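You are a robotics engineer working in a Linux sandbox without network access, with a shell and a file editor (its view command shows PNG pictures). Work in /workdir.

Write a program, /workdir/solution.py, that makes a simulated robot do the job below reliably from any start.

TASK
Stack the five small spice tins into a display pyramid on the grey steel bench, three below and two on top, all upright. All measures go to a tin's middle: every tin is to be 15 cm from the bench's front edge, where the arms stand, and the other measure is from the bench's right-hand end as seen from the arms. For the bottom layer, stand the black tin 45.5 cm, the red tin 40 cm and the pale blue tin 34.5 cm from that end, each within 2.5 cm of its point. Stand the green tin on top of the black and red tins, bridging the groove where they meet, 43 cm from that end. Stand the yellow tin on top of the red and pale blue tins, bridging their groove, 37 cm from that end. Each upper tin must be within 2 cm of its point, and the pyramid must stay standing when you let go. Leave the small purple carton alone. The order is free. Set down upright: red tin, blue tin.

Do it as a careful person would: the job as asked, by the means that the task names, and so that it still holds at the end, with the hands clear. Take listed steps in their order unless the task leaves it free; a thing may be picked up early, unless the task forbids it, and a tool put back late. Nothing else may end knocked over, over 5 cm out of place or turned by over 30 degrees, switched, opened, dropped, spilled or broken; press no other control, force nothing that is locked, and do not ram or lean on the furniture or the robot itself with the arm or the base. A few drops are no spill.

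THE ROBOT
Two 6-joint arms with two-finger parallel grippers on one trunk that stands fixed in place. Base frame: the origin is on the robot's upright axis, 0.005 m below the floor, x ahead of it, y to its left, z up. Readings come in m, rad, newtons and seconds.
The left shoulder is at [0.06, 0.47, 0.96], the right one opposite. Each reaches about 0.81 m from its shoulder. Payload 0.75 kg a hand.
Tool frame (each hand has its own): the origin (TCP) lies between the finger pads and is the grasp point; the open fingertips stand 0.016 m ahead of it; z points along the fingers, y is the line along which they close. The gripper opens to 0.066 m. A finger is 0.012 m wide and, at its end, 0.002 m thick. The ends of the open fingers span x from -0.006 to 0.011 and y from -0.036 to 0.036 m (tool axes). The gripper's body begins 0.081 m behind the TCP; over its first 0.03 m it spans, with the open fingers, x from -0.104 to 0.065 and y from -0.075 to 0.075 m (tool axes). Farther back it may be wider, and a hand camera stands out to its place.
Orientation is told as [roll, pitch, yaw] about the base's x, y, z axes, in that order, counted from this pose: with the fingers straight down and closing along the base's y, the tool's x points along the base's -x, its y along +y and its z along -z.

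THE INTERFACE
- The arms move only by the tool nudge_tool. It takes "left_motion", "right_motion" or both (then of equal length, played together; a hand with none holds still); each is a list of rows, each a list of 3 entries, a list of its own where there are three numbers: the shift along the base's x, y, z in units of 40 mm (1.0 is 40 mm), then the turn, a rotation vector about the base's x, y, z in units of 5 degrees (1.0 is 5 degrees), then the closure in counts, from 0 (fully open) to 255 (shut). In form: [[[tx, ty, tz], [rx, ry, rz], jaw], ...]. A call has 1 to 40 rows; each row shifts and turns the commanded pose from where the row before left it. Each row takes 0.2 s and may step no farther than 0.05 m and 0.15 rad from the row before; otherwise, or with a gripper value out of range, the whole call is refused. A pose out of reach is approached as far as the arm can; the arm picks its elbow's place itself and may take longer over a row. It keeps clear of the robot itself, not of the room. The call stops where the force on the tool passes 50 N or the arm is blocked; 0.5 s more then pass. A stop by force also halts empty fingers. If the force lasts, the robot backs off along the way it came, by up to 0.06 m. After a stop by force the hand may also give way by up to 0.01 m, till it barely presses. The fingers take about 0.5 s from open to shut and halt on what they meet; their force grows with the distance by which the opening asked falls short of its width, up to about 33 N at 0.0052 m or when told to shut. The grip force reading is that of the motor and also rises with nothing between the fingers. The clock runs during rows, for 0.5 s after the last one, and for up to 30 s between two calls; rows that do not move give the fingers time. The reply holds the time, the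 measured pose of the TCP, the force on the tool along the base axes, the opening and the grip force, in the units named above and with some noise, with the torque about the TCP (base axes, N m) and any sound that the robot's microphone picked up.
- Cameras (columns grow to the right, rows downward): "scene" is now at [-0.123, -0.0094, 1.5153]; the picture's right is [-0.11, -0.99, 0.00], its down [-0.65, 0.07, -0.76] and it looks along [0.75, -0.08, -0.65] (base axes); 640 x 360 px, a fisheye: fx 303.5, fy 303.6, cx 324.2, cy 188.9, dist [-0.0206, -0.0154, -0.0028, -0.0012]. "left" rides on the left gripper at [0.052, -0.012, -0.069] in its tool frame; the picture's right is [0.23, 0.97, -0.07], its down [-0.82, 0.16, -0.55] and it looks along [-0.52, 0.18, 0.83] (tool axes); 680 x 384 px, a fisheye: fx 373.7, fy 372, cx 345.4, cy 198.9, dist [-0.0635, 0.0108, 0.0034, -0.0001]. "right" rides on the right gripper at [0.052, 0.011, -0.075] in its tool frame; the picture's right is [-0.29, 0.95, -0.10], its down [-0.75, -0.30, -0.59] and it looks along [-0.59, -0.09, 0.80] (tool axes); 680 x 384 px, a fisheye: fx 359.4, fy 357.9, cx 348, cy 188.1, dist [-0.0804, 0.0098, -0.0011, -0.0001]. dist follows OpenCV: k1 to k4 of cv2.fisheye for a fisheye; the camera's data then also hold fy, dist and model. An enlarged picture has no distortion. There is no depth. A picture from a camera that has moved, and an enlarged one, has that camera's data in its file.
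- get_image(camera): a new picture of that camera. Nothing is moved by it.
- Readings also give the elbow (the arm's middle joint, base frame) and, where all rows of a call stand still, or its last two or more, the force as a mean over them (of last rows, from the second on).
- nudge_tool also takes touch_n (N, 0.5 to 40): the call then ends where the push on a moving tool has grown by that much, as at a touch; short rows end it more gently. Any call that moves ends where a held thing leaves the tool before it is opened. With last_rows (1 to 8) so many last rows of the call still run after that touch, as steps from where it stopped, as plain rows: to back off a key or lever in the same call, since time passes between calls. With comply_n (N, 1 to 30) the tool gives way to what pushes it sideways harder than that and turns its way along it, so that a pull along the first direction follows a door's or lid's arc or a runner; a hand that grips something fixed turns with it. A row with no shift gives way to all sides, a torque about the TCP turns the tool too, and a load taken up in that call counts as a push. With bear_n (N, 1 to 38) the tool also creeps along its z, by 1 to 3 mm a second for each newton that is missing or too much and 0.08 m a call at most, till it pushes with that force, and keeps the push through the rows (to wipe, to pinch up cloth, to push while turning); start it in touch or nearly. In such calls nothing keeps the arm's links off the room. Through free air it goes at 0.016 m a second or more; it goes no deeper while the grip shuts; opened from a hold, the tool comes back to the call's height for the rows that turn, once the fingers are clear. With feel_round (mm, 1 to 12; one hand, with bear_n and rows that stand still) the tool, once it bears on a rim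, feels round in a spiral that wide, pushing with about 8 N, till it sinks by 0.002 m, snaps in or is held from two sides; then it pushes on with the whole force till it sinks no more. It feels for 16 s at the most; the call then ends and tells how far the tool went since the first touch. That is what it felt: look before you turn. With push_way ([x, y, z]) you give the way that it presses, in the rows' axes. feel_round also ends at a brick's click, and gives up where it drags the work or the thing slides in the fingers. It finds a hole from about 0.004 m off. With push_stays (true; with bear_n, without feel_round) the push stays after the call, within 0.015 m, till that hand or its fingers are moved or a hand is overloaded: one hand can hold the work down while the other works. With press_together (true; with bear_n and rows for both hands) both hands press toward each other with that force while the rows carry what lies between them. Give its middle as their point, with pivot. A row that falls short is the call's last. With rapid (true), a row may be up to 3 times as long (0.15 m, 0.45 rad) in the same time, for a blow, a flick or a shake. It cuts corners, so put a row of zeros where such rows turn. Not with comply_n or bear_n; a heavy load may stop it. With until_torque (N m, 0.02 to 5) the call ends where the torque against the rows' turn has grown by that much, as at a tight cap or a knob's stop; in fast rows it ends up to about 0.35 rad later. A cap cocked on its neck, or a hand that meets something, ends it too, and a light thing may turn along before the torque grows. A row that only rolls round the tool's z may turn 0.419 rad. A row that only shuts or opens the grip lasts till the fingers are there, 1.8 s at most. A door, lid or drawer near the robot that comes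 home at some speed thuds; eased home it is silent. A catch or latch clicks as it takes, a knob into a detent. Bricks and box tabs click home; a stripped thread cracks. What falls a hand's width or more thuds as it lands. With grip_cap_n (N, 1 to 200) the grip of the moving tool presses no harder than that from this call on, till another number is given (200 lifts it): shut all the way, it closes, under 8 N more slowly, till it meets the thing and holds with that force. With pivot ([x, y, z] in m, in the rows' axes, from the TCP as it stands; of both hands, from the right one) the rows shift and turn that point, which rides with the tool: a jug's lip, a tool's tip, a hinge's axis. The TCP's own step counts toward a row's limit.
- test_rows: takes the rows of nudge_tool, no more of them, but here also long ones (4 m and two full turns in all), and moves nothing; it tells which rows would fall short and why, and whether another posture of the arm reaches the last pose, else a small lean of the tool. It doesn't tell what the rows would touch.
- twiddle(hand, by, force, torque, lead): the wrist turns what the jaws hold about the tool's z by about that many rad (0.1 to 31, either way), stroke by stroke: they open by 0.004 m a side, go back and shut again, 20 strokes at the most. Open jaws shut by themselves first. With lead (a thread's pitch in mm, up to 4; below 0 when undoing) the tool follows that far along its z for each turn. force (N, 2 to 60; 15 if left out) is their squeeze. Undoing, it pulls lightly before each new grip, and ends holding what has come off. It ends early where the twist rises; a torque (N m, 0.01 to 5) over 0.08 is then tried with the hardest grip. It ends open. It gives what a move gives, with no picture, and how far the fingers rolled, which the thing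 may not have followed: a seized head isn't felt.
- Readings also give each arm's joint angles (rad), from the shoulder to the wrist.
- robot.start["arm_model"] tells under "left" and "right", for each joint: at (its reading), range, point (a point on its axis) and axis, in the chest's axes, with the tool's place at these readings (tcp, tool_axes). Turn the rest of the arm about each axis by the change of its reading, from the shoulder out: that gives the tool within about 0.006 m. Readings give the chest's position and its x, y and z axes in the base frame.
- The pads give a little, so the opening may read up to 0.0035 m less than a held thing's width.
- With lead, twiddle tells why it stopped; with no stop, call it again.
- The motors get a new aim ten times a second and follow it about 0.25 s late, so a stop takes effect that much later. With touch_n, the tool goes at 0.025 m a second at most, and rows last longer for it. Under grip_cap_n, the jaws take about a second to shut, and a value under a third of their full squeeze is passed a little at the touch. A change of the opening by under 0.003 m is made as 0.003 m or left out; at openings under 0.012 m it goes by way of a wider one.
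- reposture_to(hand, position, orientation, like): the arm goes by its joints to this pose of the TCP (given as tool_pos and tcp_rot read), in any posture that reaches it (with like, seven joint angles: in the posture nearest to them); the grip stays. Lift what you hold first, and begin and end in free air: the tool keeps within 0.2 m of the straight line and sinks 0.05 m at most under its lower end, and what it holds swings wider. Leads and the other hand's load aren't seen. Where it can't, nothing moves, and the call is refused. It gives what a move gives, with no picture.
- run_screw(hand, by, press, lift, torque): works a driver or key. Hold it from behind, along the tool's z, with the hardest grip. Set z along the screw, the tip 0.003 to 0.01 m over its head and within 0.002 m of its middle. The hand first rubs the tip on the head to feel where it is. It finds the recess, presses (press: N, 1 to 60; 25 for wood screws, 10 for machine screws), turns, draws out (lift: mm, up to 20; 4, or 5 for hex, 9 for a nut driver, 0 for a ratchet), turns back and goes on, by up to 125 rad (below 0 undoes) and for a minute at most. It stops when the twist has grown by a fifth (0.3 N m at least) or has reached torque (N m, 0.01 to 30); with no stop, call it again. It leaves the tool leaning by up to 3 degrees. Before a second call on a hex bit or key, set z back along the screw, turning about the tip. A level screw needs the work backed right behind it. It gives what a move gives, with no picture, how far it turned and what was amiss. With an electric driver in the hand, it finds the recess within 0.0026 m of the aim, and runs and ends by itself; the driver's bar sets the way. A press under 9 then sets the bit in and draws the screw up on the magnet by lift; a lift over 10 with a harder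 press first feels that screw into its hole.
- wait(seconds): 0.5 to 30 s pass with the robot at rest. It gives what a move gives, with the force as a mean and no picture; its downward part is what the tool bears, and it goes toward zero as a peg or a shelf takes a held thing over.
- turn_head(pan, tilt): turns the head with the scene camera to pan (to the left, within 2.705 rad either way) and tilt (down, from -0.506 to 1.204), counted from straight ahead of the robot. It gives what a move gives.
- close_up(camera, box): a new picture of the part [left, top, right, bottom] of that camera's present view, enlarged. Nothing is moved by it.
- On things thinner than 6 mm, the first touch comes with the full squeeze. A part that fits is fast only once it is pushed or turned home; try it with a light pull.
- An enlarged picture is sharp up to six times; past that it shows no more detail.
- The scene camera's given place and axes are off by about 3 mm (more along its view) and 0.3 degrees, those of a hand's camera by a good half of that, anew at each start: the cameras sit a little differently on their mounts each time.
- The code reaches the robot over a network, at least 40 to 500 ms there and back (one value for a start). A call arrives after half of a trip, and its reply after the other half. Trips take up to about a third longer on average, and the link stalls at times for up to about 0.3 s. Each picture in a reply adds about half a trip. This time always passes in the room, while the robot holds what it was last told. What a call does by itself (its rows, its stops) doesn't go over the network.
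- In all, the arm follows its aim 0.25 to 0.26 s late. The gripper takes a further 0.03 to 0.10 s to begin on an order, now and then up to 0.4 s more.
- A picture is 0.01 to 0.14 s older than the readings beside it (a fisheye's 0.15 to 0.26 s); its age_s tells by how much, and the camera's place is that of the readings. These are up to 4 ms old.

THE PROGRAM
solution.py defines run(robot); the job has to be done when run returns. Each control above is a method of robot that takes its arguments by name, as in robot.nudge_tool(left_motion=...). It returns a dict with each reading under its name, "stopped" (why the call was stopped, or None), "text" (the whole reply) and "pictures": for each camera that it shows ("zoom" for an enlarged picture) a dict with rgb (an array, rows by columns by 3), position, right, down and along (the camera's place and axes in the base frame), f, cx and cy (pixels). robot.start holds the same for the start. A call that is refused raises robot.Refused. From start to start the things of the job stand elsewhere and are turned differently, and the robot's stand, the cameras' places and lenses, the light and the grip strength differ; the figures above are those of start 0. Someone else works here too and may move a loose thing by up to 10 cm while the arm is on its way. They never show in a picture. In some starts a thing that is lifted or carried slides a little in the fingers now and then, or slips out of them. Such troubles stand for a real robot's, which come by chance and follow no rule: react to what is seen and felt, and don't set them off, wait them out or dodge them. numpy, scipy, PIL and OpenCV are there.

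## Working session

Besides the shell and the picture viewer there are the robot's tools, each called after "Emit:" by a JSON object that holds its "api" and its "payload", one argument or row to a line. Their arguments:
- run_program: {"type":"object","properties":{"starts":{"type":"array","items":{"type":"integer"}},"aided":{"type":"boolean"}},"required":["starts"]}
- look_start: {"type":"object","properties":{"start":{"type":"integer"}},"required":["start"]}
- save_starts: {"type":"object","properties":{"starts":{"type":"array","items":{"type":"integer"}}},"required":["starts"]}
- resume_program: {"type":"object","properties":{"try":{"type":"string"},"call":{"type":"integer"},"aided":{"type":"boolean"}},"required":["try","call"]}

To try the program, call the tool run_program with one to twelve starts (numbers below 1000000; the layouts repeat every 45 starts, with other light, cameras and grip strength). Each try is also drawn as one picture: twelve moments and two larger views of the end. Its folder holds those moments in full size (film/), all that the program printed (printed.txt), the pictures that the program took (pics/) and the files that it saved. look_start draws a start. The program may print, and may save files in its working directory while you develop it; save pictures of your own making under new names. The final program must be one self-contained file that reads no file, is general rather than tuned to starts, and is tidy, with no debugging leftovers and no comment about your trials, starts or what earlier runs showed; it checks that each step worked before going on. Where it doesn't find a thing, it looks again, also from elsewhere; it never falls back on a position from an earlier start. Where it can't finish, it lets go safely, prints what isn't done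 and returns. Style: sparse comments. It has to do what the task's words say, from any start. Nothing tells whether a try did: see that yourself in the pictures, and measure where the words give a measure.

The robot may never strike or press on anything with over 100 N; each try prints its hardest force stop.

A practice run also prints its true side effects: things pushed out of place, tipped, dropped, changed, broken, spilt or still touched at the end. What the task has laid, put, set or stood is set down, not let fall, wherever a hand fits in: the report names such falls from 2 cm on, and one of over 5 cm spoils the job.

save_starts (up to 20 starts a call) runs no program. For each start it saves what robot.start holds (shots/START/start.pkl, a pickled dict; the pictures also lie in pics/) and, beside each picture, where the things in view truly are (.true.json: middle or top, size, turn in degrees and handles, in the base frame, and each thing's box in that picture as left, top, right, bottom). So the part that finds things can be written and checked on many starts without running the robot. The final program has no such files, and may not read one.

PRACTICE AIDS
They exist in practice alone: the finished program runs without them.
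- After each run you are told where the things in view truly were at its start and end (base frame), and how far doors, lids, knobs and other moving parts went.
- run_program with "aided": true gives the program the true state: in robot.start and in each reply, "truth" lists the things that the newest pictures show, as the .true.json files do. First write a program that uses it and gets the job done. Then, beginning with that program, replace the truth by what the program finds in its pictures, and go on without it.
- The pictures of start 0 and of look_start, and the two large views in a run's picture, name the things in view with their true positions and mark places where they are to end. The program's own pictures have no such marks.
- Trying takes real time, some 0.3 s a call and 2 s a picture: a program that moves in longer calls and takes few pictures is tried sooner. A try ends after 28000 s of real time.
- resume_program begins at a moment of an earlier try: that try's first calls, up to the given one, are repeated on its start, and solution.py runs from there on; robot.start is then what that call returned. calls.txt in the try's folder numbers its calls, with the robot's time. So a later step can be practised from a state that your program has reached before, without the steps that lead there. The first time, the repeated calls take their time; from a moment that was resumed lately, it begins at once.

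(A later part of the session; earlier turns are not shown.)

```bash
        turnable = ((fold > np.cos(2.08)) & (fold < np.cos(0.25)) & ((hinge * bend).sum(-1) > np.cos(2.0))
                    & ((bend * axes[..., 1]).sum(-1) > np.cos(2.75)))
        return np.where(turnable, self.stretch - np.linalg.norm(wrist - self.shoulder, axis=-1), -1)

    def drawn_in(self, points, axes, spare=0.0):
        """Points moved level toward the shoulder as far as it takes to reach them."""
        wrist = points - self.hand * axes[..., 2] - self.shoulder
        level = wrist * [1, 1, 0]
        limit = np.sqrt((self.stretch - spare) ** 2 - wrist[..., 2:] ** 2)
        return points - unit(level) * (np.linalg.norm(level, axis=-1, keepdims=True) - limit).clip(0)

    def reachable(self, poses):
        points = poses[..., :3] - self.drift()
        return shifted(poses, self.drawn_in(points, tool_axes(poses), 0.003) - points)

    def balls(self, gap):
        """The hand as balls (x, y, z, radius) in the tool's frame."""
        balls = [(*self.camera, 0.015), (-0.085, 0, -0.112, 0.033), (0, 0, -0.13, 0.04)]
        balls += [(0, y, -0.1, 0.026) for y in np.linspace(-0.056, 0.056, 5)]
        for z, width, radius in ((0.013, 0.005, 0.003), (0.002, 0.006, 0.005), (-0.012, 0.009, 0.007),
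                                 (-0.028, 0.012, 0.01), (-0.045, 0.016, 0.013), (-0.065, 0.008, 0.015)):
            balls += [(0.001 + x * width, y * (gap / 2 + radius), z, radius) for x in (-1, 1) for y in (-1, 1)]
        return np.array(balls)

    def send(self, rows):
        for first in range(0, len(rows), 40):
            self.readings = self.robot.nudge_tool(**{self.side + "_motion": rows[first:first + 40]})
            why = self.readings["stopped"] or ("out of reach" if "out of reach" in self.readings["text"] else None)
            if self.held and self.gap() < 1.5 * self.held.radius:
                self.held, why = None, "the tin has left the fingers"
            if why:
                note(self.readings["text"][-300:])  #DEV
                self.command, self.pose, self.trim = self.reading(), self.measured_pose(), np.zeros(3)
                raise Trouble(f"{self.side} arm: {why}")

    def move(self, *poses, pace=0.04, rest=1):
        steps = steps_through([self.pose, *poses], pace)
        steps = np.vstack([steps, steps[-1:]]) if len(steps) == 1 else steps
        read = [self.calibration.read_pose(self, step[:3], axes) for step, axes in zip(steps, tool_axes(steps))]
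        points, axes = (np.array(part) for part in zip(*read))
        points = self.drawn_in(points + self.trim, axes)
        fading = np.linspace(1, 0, len(steps))[:, None]
        axes = turn(fading * Rotation.from_matrix(self.command[1] @ axes[0].T).as_rotvec()) @ axes
        points += fading * (self.command[0] - points[0])
        points[1:] = self.drawn_in(points[1:], axes[1:])
        spins = Rotation.from_matrix(axes[1:] @ axes[:-1].transpose(0, 2, 1)).as_rotvec()
        rows = []
        for shift, spin in zip(np.diff(points, axis=0), spins):
            parts = int(max(np.linalg.norm(shift) / 0.048, np.linalg.norm(spin) / 0.145)) + 1
            rows += [[(shift / parts / 0.04).tolist(), (np.degrees(spin) / parts / 5).tolist(), self.jaw]] * parts
        self.command, self.pose = (points[-1], axes[-1]), poses[-1]
        self.send(rows + [[[0, 0, 0], [0, 0, 0], self.jaw]] * rest)
        trace(self)  #DEV

    def settle(self, tolerance=0.0015):
        """Lead the command until the soft joints have brought the tool to its pose."""
        for _ in range(5):
            miss = self.pose[:3] - self.tool()[0]
            if np.linalg.norm(miss * [1, 1, 0.6]) < tolerance:
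                return
            self.trim = np.clip(self.trim + miss, -0.025, 0.025)
            self.move(self.pose)
        if np.linalg.norm(self.pose[:3] - self.tool()[0]) > 0.006:
            raise Trouble(f"{self.side} arm: does not come to its pose")

    def grip(self, jaw):
        self.jaw = jaw
        self.send([[[0, 0, 0], [0, 0, 0], value] for value in (60, 90, jaw, jaw)[jaw == OPEN:]])

    def view(self):
        """A hand camera picture, placed on the map."""
        view = View(self.robot.get_image(camera=self.side)["pictures"][self.side])
        (read_point, read_axes), (point, axes) = self.reading(), self.tool()
        view.position = point + axes @ read_axes.T @ (view.position - read_point)
        view.axes = view.axes @ read_axes @ axes.T
        return view

    def in_tool(self, tin):
        point, axes = self.tool()
        return tin.moved(axes.T, -axes.T @ point)
E
cat > src/f_plan.py <<'E'


# ---------------------------------------------------------------- planning

GRIP_ABOVE_MIDDLE = 0.009
FINGER_LIFT = 0.045  # takes the fingertips from a grip to above the lid
GRIP_ANGLES = np.radians(np.arange(10, 66, 5))  # between the fingers and the tin's axis
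YAW_OFFSETS = np.radians(np.arange(-90, 91, 10))


@dataclass
class Transfer:
    name: str
    arm: Arm
    target: Tin
    pick: np.ndarray
    put: np.ndarray
    cost: float


def ball_centres(poses, balls):
    return poses[..., None, :3] + balls[:, :3] @ np.swapaxes(tool_axes(poses), -1, -2)


def clearance(poses, balls, obstacles):
    centres = ball_centres(poses, balls)
    gaps = [(thing.distance(centres) - balls[:, 3]).min(-1) for thing in obstacles]
    return np.min(gaps + [np.ones(poses.shape[:-1])], axis=0)


def grips(scene, arm, tin, obstacles, margin):
    """For each grip angle, the best hand pose round a tin and its cost (infinite where there is none)."""
    point = tin.centre + GRIP_ABOVE_MIDDLE * tin.axis
    offsets, tilts = np.meshgrid(YAW_OFFSETS, GRIP_ANGLES)
    poses = np.dstack([np.broadcast_to(point, tilts.shape + (3,)), arm.bearing(point) + offsets, tilts])
    spare = np.minimum(arm.spare_reach(poses), arm.spare_reach(shifted(poses, FINGER_LIFT * UP)))
    costs = np.full(tilts.shape, np.inf)
    able = spare > margin / 2
    if able.any():
        balls = arm.balls(FULL_GAP)
        near = [thing for thing in obstacles if thing.distance(point) < 0.2]
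        gaps = np.min([clearance(shifted(poses[able], lift * UP), balls, near) for lift in (0, FINGER_LIFT)], axis=0)
        centres = ball_centres(poses[able], balls)
        heights = centres[..., 2] - balls[:, 3] - scene.bench.corner[2]
        gaps = np.minimum(gaps, heights.min(-1))
        clutter = np.maximum(scene.room_at(centres) - balls[:, 3], heights - 0.04).min(-1)
        costs[able] = np.where(gaps > margin, ((0.022 - gaps).clip(0) / 0.006) ** 2, np.inf)
        costs[able] += ((0.01 - clutter).clip(0) / 0.01) ** 2
    costs += ((0.02 - spare).clip(0) / 0.012) ** 2 + ((tilts - 0.4) / 0.35) ** 2 + (offsets / 0.9) ** 2
    best = np.arange(len(costs)), costs.argmin(1)
    return costs[best], poses[best]


class Planner:
    """Chooses the next transfer that brings a tin nearer to its target."""

    def __init__(self, scene, arms, margin):
        self.scene, self.arms, self.margin = scene, arms, margin
        self.known = {}

    def grips(self, arm, tin, without):
        key = arm.side, tin.centre.tobytes(), tin.axis.tobytes(), without
        if key not in self.known:
            self.known[key] = grips(self.scene, arm, tin, self.scene.obstacles(*without), self.margin)
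        return self.known[key]

    def direct(self, name, source, target, *ignored):
        options = []
        for arm in self.arms:
            pick_costs, picks = self.grips(arm, source, (name, *ignored))
            if np.isfinite(pick_costs).any():
                put_costs, puts = self.grips(arm, target, (name, *ignored))
                k = (pick_costs + put_costs).argmin()
                options.append(Transfer(name, arm, target, picks[k], puts[k], pick_costs[k] + put_costs[k]))
        return cheapest(options)

    def free_spots(self, name, *keep_off):
        """Bare places away from the pyramid where a tin neither hides another nor is hidden."""
        scene = self.scene
        sites = [scene.standing_at(from_end, FROM_FRONT) for from_end, _ in PYRAMID.values()]
        others = scene.obstacles(name)
        for from_end in np.arange(0.1, 1.0, 0.025):
            for from_front in (0.055, 0.08, 0.11, 0.14):
                spot = scene.standing_at(from_end, from_front)
                gap = min(thing.distance(spot.centre) for thing in (*others, *sites, *keep_off)) - spot.radius
                sight = unit((spot.centre - scene.views[0].position) * [1, 1, 0])
                hiding = any(thing.distance(spot.centre + way * 0.06 * sight) < 0.015
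                             for thing in others for way in (-1, 1))
                if gap > 0.025 and scene.room_at(spot.centre) > 0.035:
                    yield spot, hiding + max(0.06 - gap, 0) / 0.03 + max(0.08 - from_front, 0) / 0.05

    def relay(self, name, target, *ignored):
        """The first half of a move by way of a free spot, for a change of arm or of grip."""
        source, options = self.scene.tins[name], []
        for spot, cost in self.free_spots(name):
            first = self.direct(name, source, spot, *ignored)
            second = first and self.direct(name, spot, target, *ignored)
            if second:
                way = np.linalg.norm(spot.centre - source.centre) + np.linalg.norm(spot.centre - target.centre)
                options.append(replace(first, cost=first.cost + second.cost + cost + 3 * way + 4))
        return cheapest(options)

    def toward(self, name, target, *ignored):
        direct = self.direct(name, self.scene.tins[name], target, *ignored)
        return direct if direct and direct.cost < 6 else cheapest([direct, self.relay(name, target, *ignored)])

    def aside(self, name, *keep_off):
        source, options = self.scene.tins[name], []
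        wide = [replace(tin, radius=0.07) for tin in keep_off]
        for spot, cost in self.free_spots(name, source, *wide):
            move = self.direct(name, source, spot)
            if move:
                options.append(replace(move, cost=move.cost + cost + 5 * np.linalg.norm(spot.centre - source.centre)))
        return cheapest(options)

    def next_transfer(self, name, target, loose):
        tins = self.scene.tins
        for other, tin in tins.items():
            offset = tin.centre - tins[name].centre
            if offset[2] > 1.5 * tin.radius and np.linalg.norm(offset[:2]) < 2 * tin.radius:
                return self.aside(other, target)
            if other != name and tin.distance(target.centre) < tin.radius + (0.012 if other in loose else 0.001):
                return self.aside(other, target)
        transfer = self.toward(name, target)
        if transfer:
            return transfer
        for other in loose:
            close = min(tins[other].distance(end.centre) for end in (tins[name], target)) < 0.13
            if other != name and close and self.toward(name, target, other):
                transfer = transfer or self.aside(other, tins[name], target)
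        return transfer


def cheapest(transfers):
    return min((t for t in transfers if t and np.isfinite(t.cost)), key=lambda t: t.cost, default=None)


def route(scene, arm, goal, obstacles):
    """Corners of a clear way to goal; a tin is carried round other things rather than over them."""
    start, balls = arm.pose, arm.balls(arm.gap())
    if arm.held:
        balls = np.vstack([balls, np.pad(arm.held.rims((-0.5, 0, 0.5), 16), ((0, 0), (0, 1)))])
    needed = min(0.025, clearance(np.array([start, goal]), balls, obstacles).min() - 0.002)
    across = unit(np.cross(UP, (goal - start)[:3]))
    options = []
    for rise in (None, 0, 0.045, 0.075, 0.11):
        ends = [start.copy(), goal.copy()]
        if rise is not None:
            ends[0][2] = ends[1][2] = max(start[2], goal[2]) + rise
        detours = [[shifted(ends[0] + share * (ends[1] - ends[0]), side * across)]
                   for share in (0.1, 0.5, 0.9) for side in (-0.1, -0.05, 0.05, 0.1)] if arm.held else []
        for detour in [[]] + [d for d in detours if 0.045 < scene.bench.measures(d[0][:3])[1] < 0.2]:
            corners = [start, ends[0], *detour, ends[1], goal]
            steps = arm.reachable(steps_through(corners, 0.02))
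            length = np.linalg.norm(np.diff(steps[:, :3], axis=0) * [1, 1, 2], axis=1).sum()
            options.append((length + 100 * max(needed - clearance(steps, balls, obstacles).min(), 0), corners[1:]))
    return min(options, key=lambda option: option[0])[1]


def viewpoint(arm, tin, yaw, tilt, height=0.08):
    """A pose above and behind a tin from which the hand camera has all of it in view."""
    options = []
    for lean in np.arange(min(tilt, 0.5), 1.0, 0.05):
        pose = np.array([*(tin.centre + height * UP), yaw, lean])
        camera = tool_axes(pose) @ arm.camera
        back = (height + camera[2]) * np.tan(min(lean + 0.42, 1.15)) + camera @ heading(yaw)
        options.append(shifted(pose, -back * heading(yaw)))
    options = np.array(options)
    return arm.reachable(options[np.minimum(arm.spare_reach(options), 0).argmax()])
E
cat > src/g_job.py <<'E'


# ---------------------------------------------------------------- the job

HEAD_POSES = ((-0.1, 0.72), (-0.3, 0.66), (0.15, 0.8))
USUAL_BENCH_HEIGHT, USUAL_RADIUS = 0.9, 0.023  # first guesses; both are measured before anything is touched


class Job:
    def __init__(self, robot):
        self.robot = robot
        self.calibration = Calibration(np.array(robot.start["pictures"]["scene"]["position"]))
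        self.arms = [Arm(robot, side, self.calibration) for side in ("left", "right")]
        self.wide = self.bench = self.scene = self.last_put = None
        self.radius = USUAL_RADIUS
        self.expected = {}
        self.puts = dict.fromkeys(PYRAMID, 0)

    # Looking

    def face(self, pan, tilt):
        self.robot.turn_head(pan=pan, tilt=tilt)
        self.robot.wait(seconds=0.5)
        self.wide = View(self.robot.get_image(camera="scene")["pictures"]["scene"])
        self.calibration.eye = self.wide.position

    def close_up(self, points):
        height, width = self.wide.frame.shape
        pixels = np.clip(self.wide.project(np.array(points)), 0, [width, height])
        box = np.r_[pixels.min(0), pixels.max(0)].round().astype(int).tolist()
        return View(self.robot.close_up(camera="scene", box=box)["pictures"]["zoom"])

    def locate_bench(self):
        for head in HEAD_POSES:
            self.face(*head)
            views = [self.close_up([(x, y, USUAL_BENCH_HEIGHT) for x in (0.33, 0.78) for y in span])
                     for span in ((-0.75, -0.3), (-0.42, 0.1), (0.02, 0.56))]
            self.bench = find_bench(views, USUAL_BENCH_HEIGHT)
            if self.bench:
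                return
        raise Trouble("the bench's edges are not to be seen")

    def survey(self, size_doubt=0.0):
        for head in (None, *HEAD_POSES[1:], HEAD_POSES[0]):
            if head:
                self.face(*head)
            views = [self.close_up([self.bench.point(middle + side, depth) + rise * UP for side in (-0.17, 0.17)
                                    for depth, rise in ((0.0, 0.0), (0.28, 0.08))])
                     for middle in (0.15, 0.42, 0.69, 0.96)]
            self.scene = Scene(views, self.bench, self.radius, list(self.expected.values()), size_doubt)
            self.expected.update(self.scene.tins)
            check_scene(self)  #DEV
            if len(self.scene.tins) == len(PYRAMID):
                break
        if self.last_put:
            (name, target, *sighting), self.last_put = self.last_put, None
            tin = self.scene.tins.get(name)
            if tin and tin.upright and np.linalg.norm(tin.centre - target.centre) < 0.02:
                self.calibration.observe(*sighting, tin)

    def inspect(self, arm, name, pose):
        """Where a hand camera sees a tin; this also teaches the calibration."""
        mapped = self.scene.tins[name]
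        arm.trim = np.zeros(3)
        arm.move(*route(self.scene, arm, pose, self.scene.obstacles()), rest=3)
        view = arm.view()
        seen = max((tin_ahead(view, mapped, doubt) for doubt in (0.015, 0.05)), key=lambda tin: tin.score)
        check_fit("ahead", name, view, seen, mapped)  #DEV
        if seen.score < 0.36 or np.linalg.norm(seen.centre - mapped.centre) > 0.035:
            raise Trouble(f"the {name} tin is not where it was")
        seen = arm.in_tool(seen)
        self.calibration.observe(arm, arm.reading(), seen, mapped)
        point, axes = arm.tool()
        return seen.moved(axes, point)

    def measure(self):
        """Find the bench, the tins' size and, with the hand cameras, the bench's true height."""
        for arm in self.arms:
            self.park(arm)
        self.locate_bench()
        self.survey(size_doubt=0.0008)
        if not self.scene.tins:
            raise Trouble("no tin is to be seen")
        self.radius = float(np.median([tin.radius for tin in self.scene.tins.values()]))
        sightings = 0
        for arm in self.arms:
            self.calibration.trust_fingertips(arm, arm.working_pose())
        for arm in self.arms:
            for _ in range(3):
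                tins = self.scene.tins
                name = min(tins, key=lambda n: np.linalg.norm(tins[n].centre - arm.shoulder))
                tins[name].radius = self.radius
                try:
                    for offset in (-0.5, 0.5):
                        yaw = arm.bearing(tins[name].centre) + offset
                        self.inspect(arm, name, viewpoint(arm, tins[name], yaw, 0.4, 0.1))
                        sightings += 1
                    self.park(arm)
                    break
                except Trouble as trouble:
                    print(f"{trouble}; looking again")
                    self.park(arm)
                    self.survey()
        if not sightings:
            raise Trouble("the bench's height could not be measured")
        scale, eye = self.calibration.take_scale(), self.wide.position
        self.bench = replace(self.bench, corner=eye + scale * (self.bench.corner - eye))
        self.radius *= scale
        self.expected = {}

    # Handling

    def park(self, arm):
        """Swing an empty hand out of the scene camera's way."""
        yaw = 0.9 * np.sign(arm.shoulder[1])
        pose = np.array([*(arm.shoulder + 0.29 * heading(yaw) + 0.16 * UP), yaw / 2, 0.3])
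        ahead = np.array([*(arm.shoulder + (0.28, 0, 0.16)), 0, 0.3])
        if np.linalg.norm(arm.pose[:3] - pose[:3]) > 0.02:
            arm.trim = np.zeros(3)
            inward = arm.bearing(arm.pose[:3]) * yaw < 0
            corners = [ahead] if inward else [pose]
            if self.scene:
                corners = route(self.scene, arm, corners[0], self.scene.obstacles())
            arm.move(*corners, pose, rest=0)

    def feel_held(self, arm):
        """Update where the held tin sits in the fingers; tells how far it had moved."""
        point, axes = arm.tool()
        guess = arm.held.moved(axes, point)
        view = arm.view()
        seen = tin_in_hand(view, guess, axes)
        check_fit("held", None, view, seen, guess)  #DEV
        if seen.score < 0.25:
            return 0.0
        arm.held = arm.in_tool(seen)
        return np.linalg.norm(seen.centre - guess.centre) + seen.height / 2 * np.linalg.norm(seen.axis - guess.axis)

    def pick(self, transfer):
        arm, name = transfer.arm, transfer.name
        mapped = self.scene.tins[name]
        seen = self.inspect(arm, name, viewpoint(arm, mapped, *transfer.pick[3:]))
        pose = shifted(transfer.pick, seen.centre - mapped.centre)
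        above = arm.reachable(shifted(pose, FINGER_LIFT * UP))
        arm.move(shifted(above, 0.02 * UP), above, pace=0.025)
        arm.settle(0.003)
        arm.move(pose, pace=0.012)
        arm.settle(0.002)
        arm.grip(SHUT)
        if abs(arm.gap() + 0.0015 - 2 * self.radius) > 0.005:
            raise Trouble(f"the fingers have not closed on the {name} tin")
        arm.held = arm.in_tool(seen)
        arm.held.centre[1] = 0
        arm.move(above, pace=0.015)
        self.feel_held(arm)

    def putting_pose(self, transfer):
        """The planned pose, corrected for how the tin sits in the fingers."""
        held, pose = transfer.arm.held, transfer.put.copy()
        wanted = transfer.target.axis @ tool_axes(pose)
        pose[4] += turn_between(wanted * [1, 0, 1], held.axis * [1, 0, 1])[1]
        pose[:3] = transfer.target.centre - tool_axes(pose) @ held.centre
        return pose

    def carry(self, transfer):
        """Bring the held tin to just above its target, coming in from the side that is free."""
        arm, target = transfer.arm, transfer.target
        obstacles = self.scene.obstacles(transfer.name)
        beside = [unit(target.centre - thing.centre) for thing in obstacles
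                  if thing.distance(target.centre) < target.radius + 0.025
                  and thing.centre[2] > target.centre[2] - target.radius]
        arrival = 0.075 * UP if len(beside) > 1 else 0.03 * UP + 0.018 * sum(beside, np.zeros(3))
        arm.trim = np.zeros(3)
        goal = arm.reachable(shifted(self.putting_pose(transfer), arrival))
        arm.move(*route(self.scene, arm, goal, obstacles), pace=0.03)
        arm.settle(0.003)
        self.feel_held(arm)
        arm.move(shifted(self.putting_pose(transfer), (arrival[2] - 0.008) * UP), pace=0.01)
        for _ in range(3):
            arm.move(shifted(self.putting_pose(transfer), 0.008 * UP), pace=0.007)
            arm.settle()
            if self.feel_held(arm) < 0.0025:
                break

    def touch_down(self, arm, pose):
        """Lower until the tool stays behind its command because the tin is borne."""
        lag = arm.tool()[0][2] - arm.pose[2]
        for depth in np.arange(0.001, 0.023, 0.003):
            before = arm.tool()[0][2]
            arm.move(shifted(pose, -depth * UP), pace=0.003)
            height = arm.tool()[0][2]
            if height - arm.pose[2] - lag > 0.004 and before - height < 0.001:
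                return
        raise Trouble("nothing bears the tin")

    def put(self, transfer):
        arm, name = transfer.arm, transfer.name
        self.carry(transfer)
        self.touch_down(arm, self.putting_pose(transfer))
        self.last_put = name, transfer.target, arm, arm.reading(), arm.held
        self.expected[name] = self.scene.tins[name] = transfer.target
        self.let_go(arm)

    def let_go(self, arm):
        arm.held = None
        arm.grip(OPEN)
        clear = arm.pose.copy()
        clear[2] = arm.tool()[0][2] + FINGER_LIFT + 0.02
        arm.move(clear, pace=0.015, rest=0)

    def recover(self, transfer):
        """Set down what the hand still holds, on the nearest free spot, and get the hand clear."""
        arm, name = transfer.arm, transfer.name
        try:
            if arm.held:
                planner = Planner(self.scene, [arm], 0.003)
                k = np.abs(GRIP_ANGLES - np.arctan2(-arm.held.axis[0], -arm.held.axis[2])).argmin()
                options = []
                for spot, cost in planner.free_spots(name):
                    costs, poses = planner.grips(arm, spot, (name,))
                    cost += costs[k] + 20 * np.linalg.norm(spot.centre - arm.pose[:3])
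                    options.append(replace(transfer, target=spot, put=poses[k], cost=cost))
                arm.move(shifted(arm.pose, 0.02 * UP), pace=0.01)
                self.put(cheapest(options) or replace(transfer, target=self.scene.tins[name], put=transfer.pick))
            else:
                self.let_go(arm)
        except Trouble as trouble:
            print(trouble)

    def perform(self, transfer):
        arm = transfer.arm
        try:
            self.pick(transfer)
            self.put(transfer)
        except Trouble as trouble:
            print(f"{trouble}; looking again")
            for _ in range(3):
                self.recover(transfer)
                if arm.jaw == OPEN:
                    break
        self.park(arm)

    # Deciding

    def target(self, name):
        """Where a tin belongs: on its point, kept off its neighbours, or over the groove beneath it."""
        from_end, beneath = PYRAMID[name]
        tins = self.scene.tins
        target = self.scene.standing_at(from_end, FROM_FRONT, len(beneath) // 2)
        if beneath:
            groove = np.mean([tins[other].centre for other in beneath], axis=0) + target.height * UP
            target.centre = groove + np.clip(target.centre - groove, -0.0015, 0.0015)
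        for other, tin in tins.items():
            offset = target.centre - tin.centre
            if other != name and abs(offset[2]) < 0.01 and self.miss(other) < 0.02:
                target.centre += unit(offset) * max(2 * self.radius + 0.006 - np.linalg.norm(offset), 0)
        return target

    def miss(self, name):
        """How far a tin is from the point that the task names."""
        from_end, beneath = PYRAMID[name]
        tin = self.scene.tins.get(name)
        if not tin or not tin.upright:
            return np.inf
        return np.linalg.norm(tin.centre - self.scene.standing_at(from_end, FROM_FRONT, len(beneath) // 2).centre)

    def placed(self, name):
        beneath = PYRAMID[name][1]
        if self.miss(name) > 0.016 or not all(self.placed(other) for other in beneath):
            return False
        loaded = any(name in below and self.miss(other) < 0.03 for other, (_, below) in PYRAMID.items())
        off = np.linalg.norm(self.scene.tins[name].centre - self.target(name).centre)
        return loaded or off < (0.006 if self.puts[name] < 2 else 0.011)

    def next_transfer(self):
        loose = [name for name in PYRAMID if name in self.scene.tins and not self.placed(name)]
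        ready = [name for name in loose if all(self.placed(other) for other in PYRAMID[name][1])]
        for name in ready:
            for margin in (0.008, 0.003):
                target = self.target(name)
                transfer = Planner(self.scene, self.arms, margin).next_transfer(name, target, loose)
                if transfer:
                    self.puts[name] += transfer.target is target
                    return transfer
        return None

    def build(self):
        self.measure()
        self.survey()
        for _ in range(26):
            transfer = self.next_transfer()
            if not transfer:
                return
            check_plan(self, transfer)  #DEV
            self.perform(transfer)
            self.survey()

    def report(self):
        undone = [name for name in PYRAMID if not (self.scene and self.placed(name))]
        if undone:
            print("Not done: these tins are not in their places:", ", ".join(undone))
        else:
            print("The pyramid stands. Off their points by:",
                  ", ".join(f"{name} {1000 * self.miss(name):.0f} mm" for name in PYRAMID))


def run(robot):
    robot = Recorder(robot)  #DEV
    job = Job(robot)
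    try:
        job.build()
    except (Trouble, robot.Refused) as trouble:
        print("Stopped:", trouble)
    finally:  #DEV
        robot.save()  #DEV
    job.report()
E
cat > src/z_dev.py <<'E'


import pickle, time
NAMES = {'pepper tin': 'black', 'chilli powder tin': 'red', 'aniseed tin': 'blue', 'bay leaf tin': 'green', 'pine nut tin': 'yellow'}
np.set_printoptions(precision=1, suppress=True, linewidth=200, legacy='1.25')
DEV = dict(truth={}, t=0, notes=[], scenes=[], fits=[], pics=[], name=None)


def note(*a):
    DEV['notes'].append(f"{DEV['t']:.0f} " + ' '.join(map(str, a)))


class Recorder:
    def __init__(self, robot):
        self.robot, self.start, self.Refused = robot, robot.start, robot.Refused

    def __getattr__(self, k):
        def call(**kw):
            r = getattr(self.robot, k)(**kw)
            DEV['t'] = r.get('t', DEV['t'])
            for t in r.get('truth') or []:
                DEV['truth'][NAMES.get(t['name'], t['name'])] = t
            for p in r.get('pictures', {}).values():
                DEV['pics'] = DEV['pics'][-5:] + [p]
            return r
        return call

    def save(self):
        open('notes.txt', 'w').write('\n'.join(DEV['notes']) + '\n')
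        pickle.dump((DEV['scenes'], DEV['fits']), open('log.pkl', 'wb'))


def packed(p):
    return {**p, 'rgb': cv2.imencode('.jpg', p['rgb'], [cv2.IMWRITE_JPEG_QUALITY, 97, cv2.IMWRITE_JPEG_SAMPLING_FACTOR, cv2.IMWRITE_JPEG_SAMPLING_FACTOR_444])[1]}


def trace(arm):
    t = DEV['truth'].get(DEV['name'])
    note('   ', arm.side[0], (arm.pose[:3] * 1000).round(), np.degrees(arm.pose[3:]).round(), 'miss', (arm.tool()[0] - arm.pose[:3]) * 1000, 'lag', (arm.reading()[0] - arm.command[0]) * 1000,
         'F', arm.readings[arm.side + '_wrist_force'], *((t['centre'], t['tilt']) if t else ()))


def check_scene(job):
    s, T = job.scene, DEV['truth']
    DEV['scenes'].append(dict(pics=[packed(p) for p in DEV['pics'][-len(s.views):]], bench=vars(s.bench), radius=s.radius, tins={n: dict(vars(t)) for n, t in s.tins.items()}, truth=dict(T), t=DEV['t']))
    note('SCENE', f'z {s.bench.corner[2]:.4f} d {s.radius * 2000:.1f}', ' | '.join(f"{n} {t.score:.2f} {(s.bench.measures(t.centre) * 1000).round()}{'' if t.upright else ' LYING'}" + (f" e{(t.centre - T[n]['centre']) * 1000}" if n in T else '') for n, t in s.tins.items()),
         'carton', s.carton and ((s.carton.centre - T['yeast carton']['centre'])[:2] * 1000 if 'yeast carton' in T else 'seen'))


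def check_fit(kind, name, view, seen, guess):
    name = name or DEV['name']
    t = DEV['truth'].get(name)
    DEV['fits'].append(dict(kind=kind, name=name, pic=packed(DEV['pics'][-1]), position=view.position, axes=view.axes, seen=dict(vars(seen)), guess=dict(vars(guess)), t=DEV['t']))
    note('FIT', kind, name, f'{seen.score:.2f}', 'moved', (seen.centre - guess.centre) * 1000, np.degrees(turn_between(guess.axis, seen.axis)), *(('vs truth', (seen.centre - t['centre']) * 1000) if t else ()))


def check_plan(job, t):
    DEV['name'] = t.name
    note('PLAN', t.name, t.arm.side, 'to', (job.bench.measures(t.target.centre) * 1000).round(), t.target.axis, 'pick', np.degrees(t.pick[3:]).round(), 'put', np.degrees(t.put[3:]).round(), f'cost {t.cost:.1f}', 'cpu', round(time.process_time()))
E
cat > build.py <<'E'
import sys,glob
dev='final' not in sys.argv
src=''.join(open(f).read() for f in sorted(glob.glob('src/[a-y]_*.py')))
if dev: src+=open('src/z_dev.py').read()+''.join(open(a).read() for a in sys.argv[1:])
else: src=''.join(l for l in src.splitlines(True) if '#DEV' not in l)
open('solution.py','w').write(src); compile(src,'solution.py','exec'); print(src.count('\n'),'lines')
E
python3 build.py
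```

```text
1209 lines
```

Emit:
{"api": "run_program", "payload": {
  "starts": [5],
  "aided": true
}}

```text
start 5: the program ran to its end; ended at 393 s after 195 calls; force stops 0; side effects: none; picture: runs/007_start5/film.png
truly, at the start (base frame, m): pepper tin middle [0.418, 0.094, 0.93], turned 90.0 degrees; packing bench corner top [0.565, -0.3, 0.901], turned -83.0 degrees; chilli powder tin middle [0.429, 0.01, 0.93], turned -83.0 degrees; aniseed tin middle [0.493, -0.346, 0.93], turned 174.0 degrees; bay leaf tin middle [0.506, 0.112, 0.93], turned -169.0 degrees; pine nut tin middle [0.463, 0.217, 0.93], turned 17.0 degrees; yeast carton middle [0.43, 0.365, 0.932], turned -124.0 degrees; pea pod middle [0.643, 0.22, 0.916], turned -86.0 degrees
truly, at the end (base frame, m): pepper tin middle [0.547, -0.114, 0.93], turned 109.0 degrees; packing bench corner top [0.565, -0.3, 0.901], turned -83.0 degrees; chilli powder tin middle [0.552, -0.172, 0.93], turned -64.0 degrees; aniseed tin middle [0.557, -0.224, 0.93], turned -125.0 degrees; bay leaf tin middle [0.548, -0.14, 0.988], turned 162.0 degrees; pine nut tin middle [0.555, -0.198, 0.988], turned 19.0 degrees; orange half middle [0.601, 0.715, 0.929], turned 134.0 degrees; orange half middle [0.588, 0.798, 0.929], turned 126.0 degrees; yeast carton middle [0.43, 0.365, 0.932], turned -124.0 degrees; orange half middle [0.576, 0.88, 0.929], turned 124.0 degrees; walnut middle [0.619, 0.596, 0.924], turned 21.0 degrees
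The pyramid stands. Off their points by: black 5 mm, red 2 mm, blue 3 mm, green 2 mm, yellow 4 mm
```

```bash
cd /workdir && ls && wc -l src/*.py && cat src/a_vision.py src/b_tins.py
```

```text
build.py
collect1.py
dev.py
mont.py
obs.pkl
pics
runs
shots
solution.py
src
start0
summ.py
t_bench.py
t_geom.py
t_grip.py
t_hand.py
t_model.py
t_obs.py
t_scene.py
t_struct.py
t_var.py
v
   98 src/a_vision.py
  181 src/b_tins.py
   59 src/c_bench.py
   87 src/d_scene.py
  241 src/e_arm.py
  169 src/f_plan.py
  315 src/g_job.py
   59 src/z_dev.py
 1209 total
"""Stack five spice tins into a 3 + 2 pyramid on the bench."""
from dataclasses import dataclass, replace

import cv2
import numpy as np
from scipy import ndimage
from scipy.spatial.transform import Rotation

UP = np.array([0.0, 0.0, 1.0])

# The job, in building order: distance from the bench's right end, and the tins underneath.
FROM_FRONT = 0.15
PYRAMID = {"black": (0.455, ()), "red": (0.40, ()), "blue": (0.345, ()),
           "green": (0.43, ("black", "red")), "yellow": (0.37, ("red", "blue"))}


class Trouble(Exception):
    """A step did not go as planned."""


# ---------------------------------------------------------------- geometry and pictures

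def unit(v):
    return v / (np.linalg.norm(v, axis=-1, keepdims=True) + 1e-12)


def turn(rotvec):
    return Rotation.from_rotvec(rotvec).as_matrix()


def turn_between(a, b):
    axis = np.cross(a, b)
    return unit(axis) * np.arctan2(np.linalg.norm(axis), a @ b)


def heading(angle):
    return np.stack([np.cos(angle), np.sin(angle), np.zeros_like(angle)], -1)


def sample(image, pixels):
    """Bilinear samples at pixel positions of any shape; zero outside the image."""
    flat = pixels.reshape(-1, 2).astype(np.float32)
    grid = np.pad(flat, ((0, -len(flat) % 256), (0, 0))).reshape(-1, 256, 2)
    values = cv2.remap(image, grid, None, cv2.INTER_LINEAR)
    return values.reshape(grid.size // 2, -1)[:len(flat)].reshape(pixels.shape[:-1] + image.shape[2:])


def edge_field(image, sigma):
    """Edge direction as a doubled-angle vector whose length saturates at 1."""
    smooth = cv2.GaussianBlur(image, (0, 0), sigma)
    gy, gx = np.gradient(smooth * sigma, axis=(0, 1))
    xx, xy, yy = (gx * gx).mean(-1), (gx * gy).mean(-1), (gy * gy).mean(-1)
    size = np.sqrt(xx + yy) + 1e-6
    return (np.dstack([xx - yy, 2 * xy]) / (size * (size + 0.02))[..., None]).astype(np.float32)


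class View:
    """A picture with its camera."""

    def __init__(self, picture):
        self.position = np.array(picture["position"], float)
        self.axes = np.array([picture[k] for k in ("right", "down", "along")], float)
        self.focal = np.array([picture["f"], picture.get("fy", picture["f"])])
        self.middle = np.array([picture["cx"], picture["cy"]]) - 0.5
        self.dist = picture.get("dist")
        self.image = np.log(picture["rgb"].astype(np.float32) + 20)
        self.frame = np.pad(np.ones(np.array(self.image.shape[:2]) - 6, np.float32), 3)
        self.unexplained = self.frame.copy()
        self.fields = {}

    def project(self, points):
        local = (points - self.position) @ self.axes.T
        if self.dist is None:
            return self.middle + self.focal * local[..., :2] / local[..., 2:]
        off = np.linalg.norm(local[..., :2], axis=-1, keepdims=True) + 1e-12
        angle = np.arctan2(off, local[..., 2:])
        angle = angle * np.polyval([*self.dist[::-1], 1], angle * angle)
        return self.middle + self.focal * local[..., :2] * angle / off

    def inside(self, pixels):
        return sample(self.frame, pixels) > 0.5

    def visible(self, pixels):
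        return sample(self.unexplained, pixels) > 0.5

    def cover(self, points):
        cv2.fillConvexPoly(self.unexplained, cv2.convexHull(self.project(points).round().astype(np.int32)), 0)

    def field(self, sigma):
        if sigma not in self.fields:
            self.fields[sigma] = edge_field(self.image, sigma)
        return self.fields[sigma]

    def edges(self, pixels, normals, sigma):
        """How well the picture has an edge across each normal, from -1 to 1."""
        field = sample(self.field(sigma), pixels)
        nx, ny = normals[..., 0], normals[..., 1]
        return field[..., 0] * (nx * nx - ny * ny) + field[..., 1] * 2 * nx * ny


# ---------------------------------------------------------------- tins in pictures

SLENDERNESS = 2.58  # a tin's height in radii

# Three bands of each label against the bench's grey, as logarithms: brightness, red/green, blue/green.
BANDS = ((0.38, 0.28), (0.22, 0.06), (0.0, -0.38))
LABELS = {"black": ((-0.9, 0.11, -0.09), (-0.09, 0.11, -0.16), (-1.13, 0.1, -0.04)),
          "red": ((-0.69, 0.93, -0.12), (0.02, 0.21, -0.16), (-0.89, 0.98, -0.15)),
          "blue": ((0.09, -0.02, 0.0), (0.02, -0.03, 0.01), (-0.04, -0.01, -0.01)),
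          "green": ((0.1, 0.03, -0.13), (-0.54, -0.19, -0.34), (-0.7, -0.2, -0.32)),
          "yellow": ((-0.2, 0.22, -0.5), (-0.12, 0.18, -0.5), (-0.25, 0.18, -0.49))}


@dataclass
class Tin:
    centre: np.ndarray
    axis: np.ndarray
    radius: float
    score: float = 0.0

    @property
    def height(self):
        return SLENDERNESS * self.radius

    @property
    def upright(self):
        return self.axis[2] > 0.9

    def moved(self, rotation, shift):
        return replace(self, centre=rotation @ self.centre + shift, axis=rotation @ self.axis)

    def rims(self, levels=(-0.5, 0.5), count=24):
        across = unit(np.cross(self.axis, np.eye(3)[np.abs(self.axis).argmin()]))
        ring = self.radius * turn(np.arange(count)[:, None] * 2 * np.pi / count * self.axis) @ across
        return np.vstack([self.centre + level * self.height * self.axis + ring for level in levels])

    def distance(self, points):
        offset = points - self.centre
        along = offset @ self.axis
        out = np.sqrt(np.maximum((offset * offset).sum(-1) - along * along, 0)) - self.radius
        over = np.abs(along) - self.height / 2
        return np.hypot(out.clip(0), over.clip(0)) + np.minimum(np.maximum(out, over), 0)


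def outline_table():
    """Rows: share of the visible half-angle, fixed angle, radius, level, runs along the axis."""
    rows = []
    for radius, level, count in ((0.99, 0.5, 16), (0.99, 0.417, 16), (0.985, -0.412, 16), (0.945, -0.5, 10)):
        rows += [(share, 0, radius, level, 0) for share in np.linspace(-0.88, 0.88, count)]
    for radius, level, count in ((0.99, 0.5, 12), (0.895, 0.5, 18), (0.85, 0.458, 14)):
        rows += [(0, angle, radius, level, 0) for angle in np.linspace(1.4, 2 * np.pi - 1.4, count)]
    for radius in (0.48, 0.595):
        rows += [(0, angle, radius, 0.455, 0) for angle in np.arange(14) * np.pi / 7]
    for share in (-1, 1):
        rows += [(share, 0, 0.995, level, 1) for level in np.linspace(-0.38, 0.4, 16)]
    return np.array(rows).T


OUTLINE = outline_table()


def surface(eye, centre, axis, radius, table):
    """Points and tangents on cylinders (any leading shape) as seen from eye."""
    share, fixed, ratio, level, lengthwise = table
    centre, axis, radius = centre[..., None, :], axis[..., None, :], np.asarray(radius)[..., None]
    across = eye - centre
    across = across - (across * axis).sum(-1, keepdims=True) * axis
    limit = np.arccos(np.minimum(radius / np.linalg.norm(across, axis=-1), 1))
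    near = unit(across)
    side = np.cross(axis, near)
    angle = (share * limit + fixed)[..., None]
    cos, sin = np.cos(angle), np.sin(angle)
    points = centre + radius[..., None] * (ratio[:, None] * (cos * near + sin * side)
                                           + SLENDERNESS * level[:, None] * axis)
    return points, np.where(lengthwise[:, None] > 0, axis, cos * side - sin * near)


def outline(view, centre, axis, radius):
    """Pixels, normals and visibility of the edges that a tin should show."""
    points, tangents = surface(view.position, centre, axis, radius, OUTLINE)
    pixels = view.project(points)
    way = unit(view.project(points + 1e-4 * tangents) - pixels)
    lid_shows = ((view.position - centre) * axis).sum(-1) > (SLENDERNESS / 2 + 1) * radius
    return pixels, way[..., ::-1] * [1, -1], view.visible(pixels) & (lid_shows[..., None] | (OUTLINE[0] != 0))


def outline_score(view, centre, axis, radius, sigma=0.8):
    pixels, normals, shown = outline(view, centre, axis, radius)
    return (view.edges(pixels, normals, sigma) * shown).sum(-1) / np.maximum(shown.sum(-1), 80)


def freedoms(shifts=(), turns=(), lever=(0, 0, 0), growths=()):
    """Ways in which a tin may differ from a guess, each at its likely size; lever leads from the pivot to the tin."""
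    return np.array([[*s, 0, 0, 0, 0] for s in shifts] + [[*np.cross(t, lever), *t, 0] for t in turns]
                    + [[0, 0, 0, 0, 0, 0, g] for g in growths])


def varied(tin, change):
    return tin.centre + change[..., :3], turn(change[..., 3:6]) @ tin.axis, tin.radius + change[..., 6]


def fit_tin(view, tin, ways, reach):
    """Pull a tin's outline onto the picture's edges, from up to reach pixels away."""
    amounts = np.zeros(len(ways))
    nudges = np.vstack([amounts, 0.01 * np.eye(len(ways))])
    for width in (*np.geomspace(reach, 1, 6), 1, 1):
        pixels, normals, shown = outline(view, *varied(tin, (amounts + nudges) @ ways))
        slopes = ((pixels[1:] - pixels[0]) * normals[0]).sum(-1) / 0.01
        steps = np.linspace(-2.5, 2.5, 21) * width
        probes = pixels[0, :, None] + steps[:, None] * normals[0, :, None]
        pull = view.edges(probes, normals[0, :, None], 0.8).clip(0) ** 4 * np.exp(-0.5 * (steps / width) ** 2)
        offsets = (pull * steps).sum(1) / (pull.sum(1) + 1e-9)
        weights = shown[0] * pull.max(1) ** 0.25 / (width ** 2 + 2 * offsets ** 2)
        amounts += np.linalg.solve((slopes * weights) @ slopes.T + np.eye(len(ways)),
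                                   slopes @ (weights * offsets) - amounts)
    fitted = varied(tin, amounts @ ways)
    return Tin(*fitted, float(outline_score(view, *fitted)))


def search_tin(view, guess, ways, sigma, count, fits=6):
    """The best fit among many variations of a guess."""
    random = np.random.default_rng(0)
    amounts = np.zeros((1, len(ways)))
    for spread in (1.0, 0.25):
        trials = amounts[np.arange(count) % len(amounts)] + random.normal(0, spread, (count, len(ways)))
        amounts = np.vstack([amounts, trials])
        scores = np.concatenate([outline_score(view, *varied(guess, part @ ways), sigma)
                                 for part in np.array_split(amounts, 1 + count // 300)])
        amounts = amounts[np.argsort(-scores)[:4 * fits]]
    return max((fit_tin(view, Tin(*varied(guess, a @ ways)), ways, 1.5 * sigma) for a in amounts[::4]),
               key=lambda tin: tin.score)


def tin_ahead(view, guess, doubt):
    """Find a tin with a hand camera whose heading is uncertain by doubt (rad)."""
    sight = guess.centre - view.position
    ways = freedoms([*0.004 * np.eye(3), 0.04 * sight], doubt * np.eye(3), sight)
    rough = search_tin(view, guess, ways, 2.0, 4000, 8)
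    return search_tin(view, rough, freedoms([*0.001 * np.eye(3), 0.03 * sight], 0.035 * np.eye(3)), 1.0, 1500, 10)


def tin_in_hand(view, guess, tool):
    """Find a held tin, which may have slid or swung between the pads."""
    ways = freedoms(tool.T * [[0.005], [0.0015], [0.005]], tool.T * [[0.015], [0.1], [0.015]])
    return search_tin(view, guess, ways, 3.0, 3000, 10)


def lid_candidates(view, bench, floor, radius, count):
    """Tins standing at a height above the bench, wherever the picture shows a lid's rim and ring."""
    step = 0.001
    spans = np.arange(-0.02, 1.3, step)
    top = (floor + SLENDERNESS * radius) * UP
    spans = spans[view.inside(view.project(bench.point(spans, 0.2) + top))]
    grid = bench.point(spans, np.arange(-0.03, 0.32, step)[:, None]) + top
    pixels = view.project(grid)
    field = edge_field(sample(view.image, pixels), 0.8) * view.inside(pixels)[..., None]
    y, x = np.mgrid[-30:31, -30:31] * step
    off, angle = np.hypot(x, y), np.arctan2(y, x)
    ring = np.exp(-0.5 * ((off - 0.95 * radius) / 0.0013) ** 2) + np.exp(-0.5 * ((off - 0.55 * radius) / 0.0025) ** 2)
    votes = sum(cv2.filter2D(field[..., k], -1, ring * wave(2 * angle) / ring.sum())
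                for k, wave in enumerate((np.cos, np.sin)))
    peaks = (votes == ndimage.maximum_filter(votes, 15)) & (votes > 0.1)
    tops = grid[peaks][np.argsort(-votes[peaks])[:count]]
    return [Tin(top - UP * SLENDERNESS * radius / 2, UP, radius) for top in tops]


def label_misfits(view, tin, grey):
    """How far the visible part of a label is from each tin's colours."""
    colours, weights = [], []
    for band in BANDS:
        share, level = (a.ravel() for a in np.meshgrid(np.linspace(-0.7, 0.7, 21), np.linspace(*band, 8)))
        table = share, 0 * share, 0 * share + 0.99, level, 0 * share
        pixels = view.project(surface(view.position, tin.centre, tin.axis, tin.radius, table)[0])
        shown = view.visible(pixels)
        r, g, b = np.median(sample(view.image, pixels[shown] if shown.any() else pixels), axis=0) - grey
        colours.append(((r + g + b) / 3, r - g, b - g))
        weights.append(shown.mean() ** 2 + 1e-3)
    return {name: np.average(np.linalg.norm((np.array(label) - colours) * [0.5, 1, 1], axis=1), weights=weights)
            for name, label in LABELS.items()}
```

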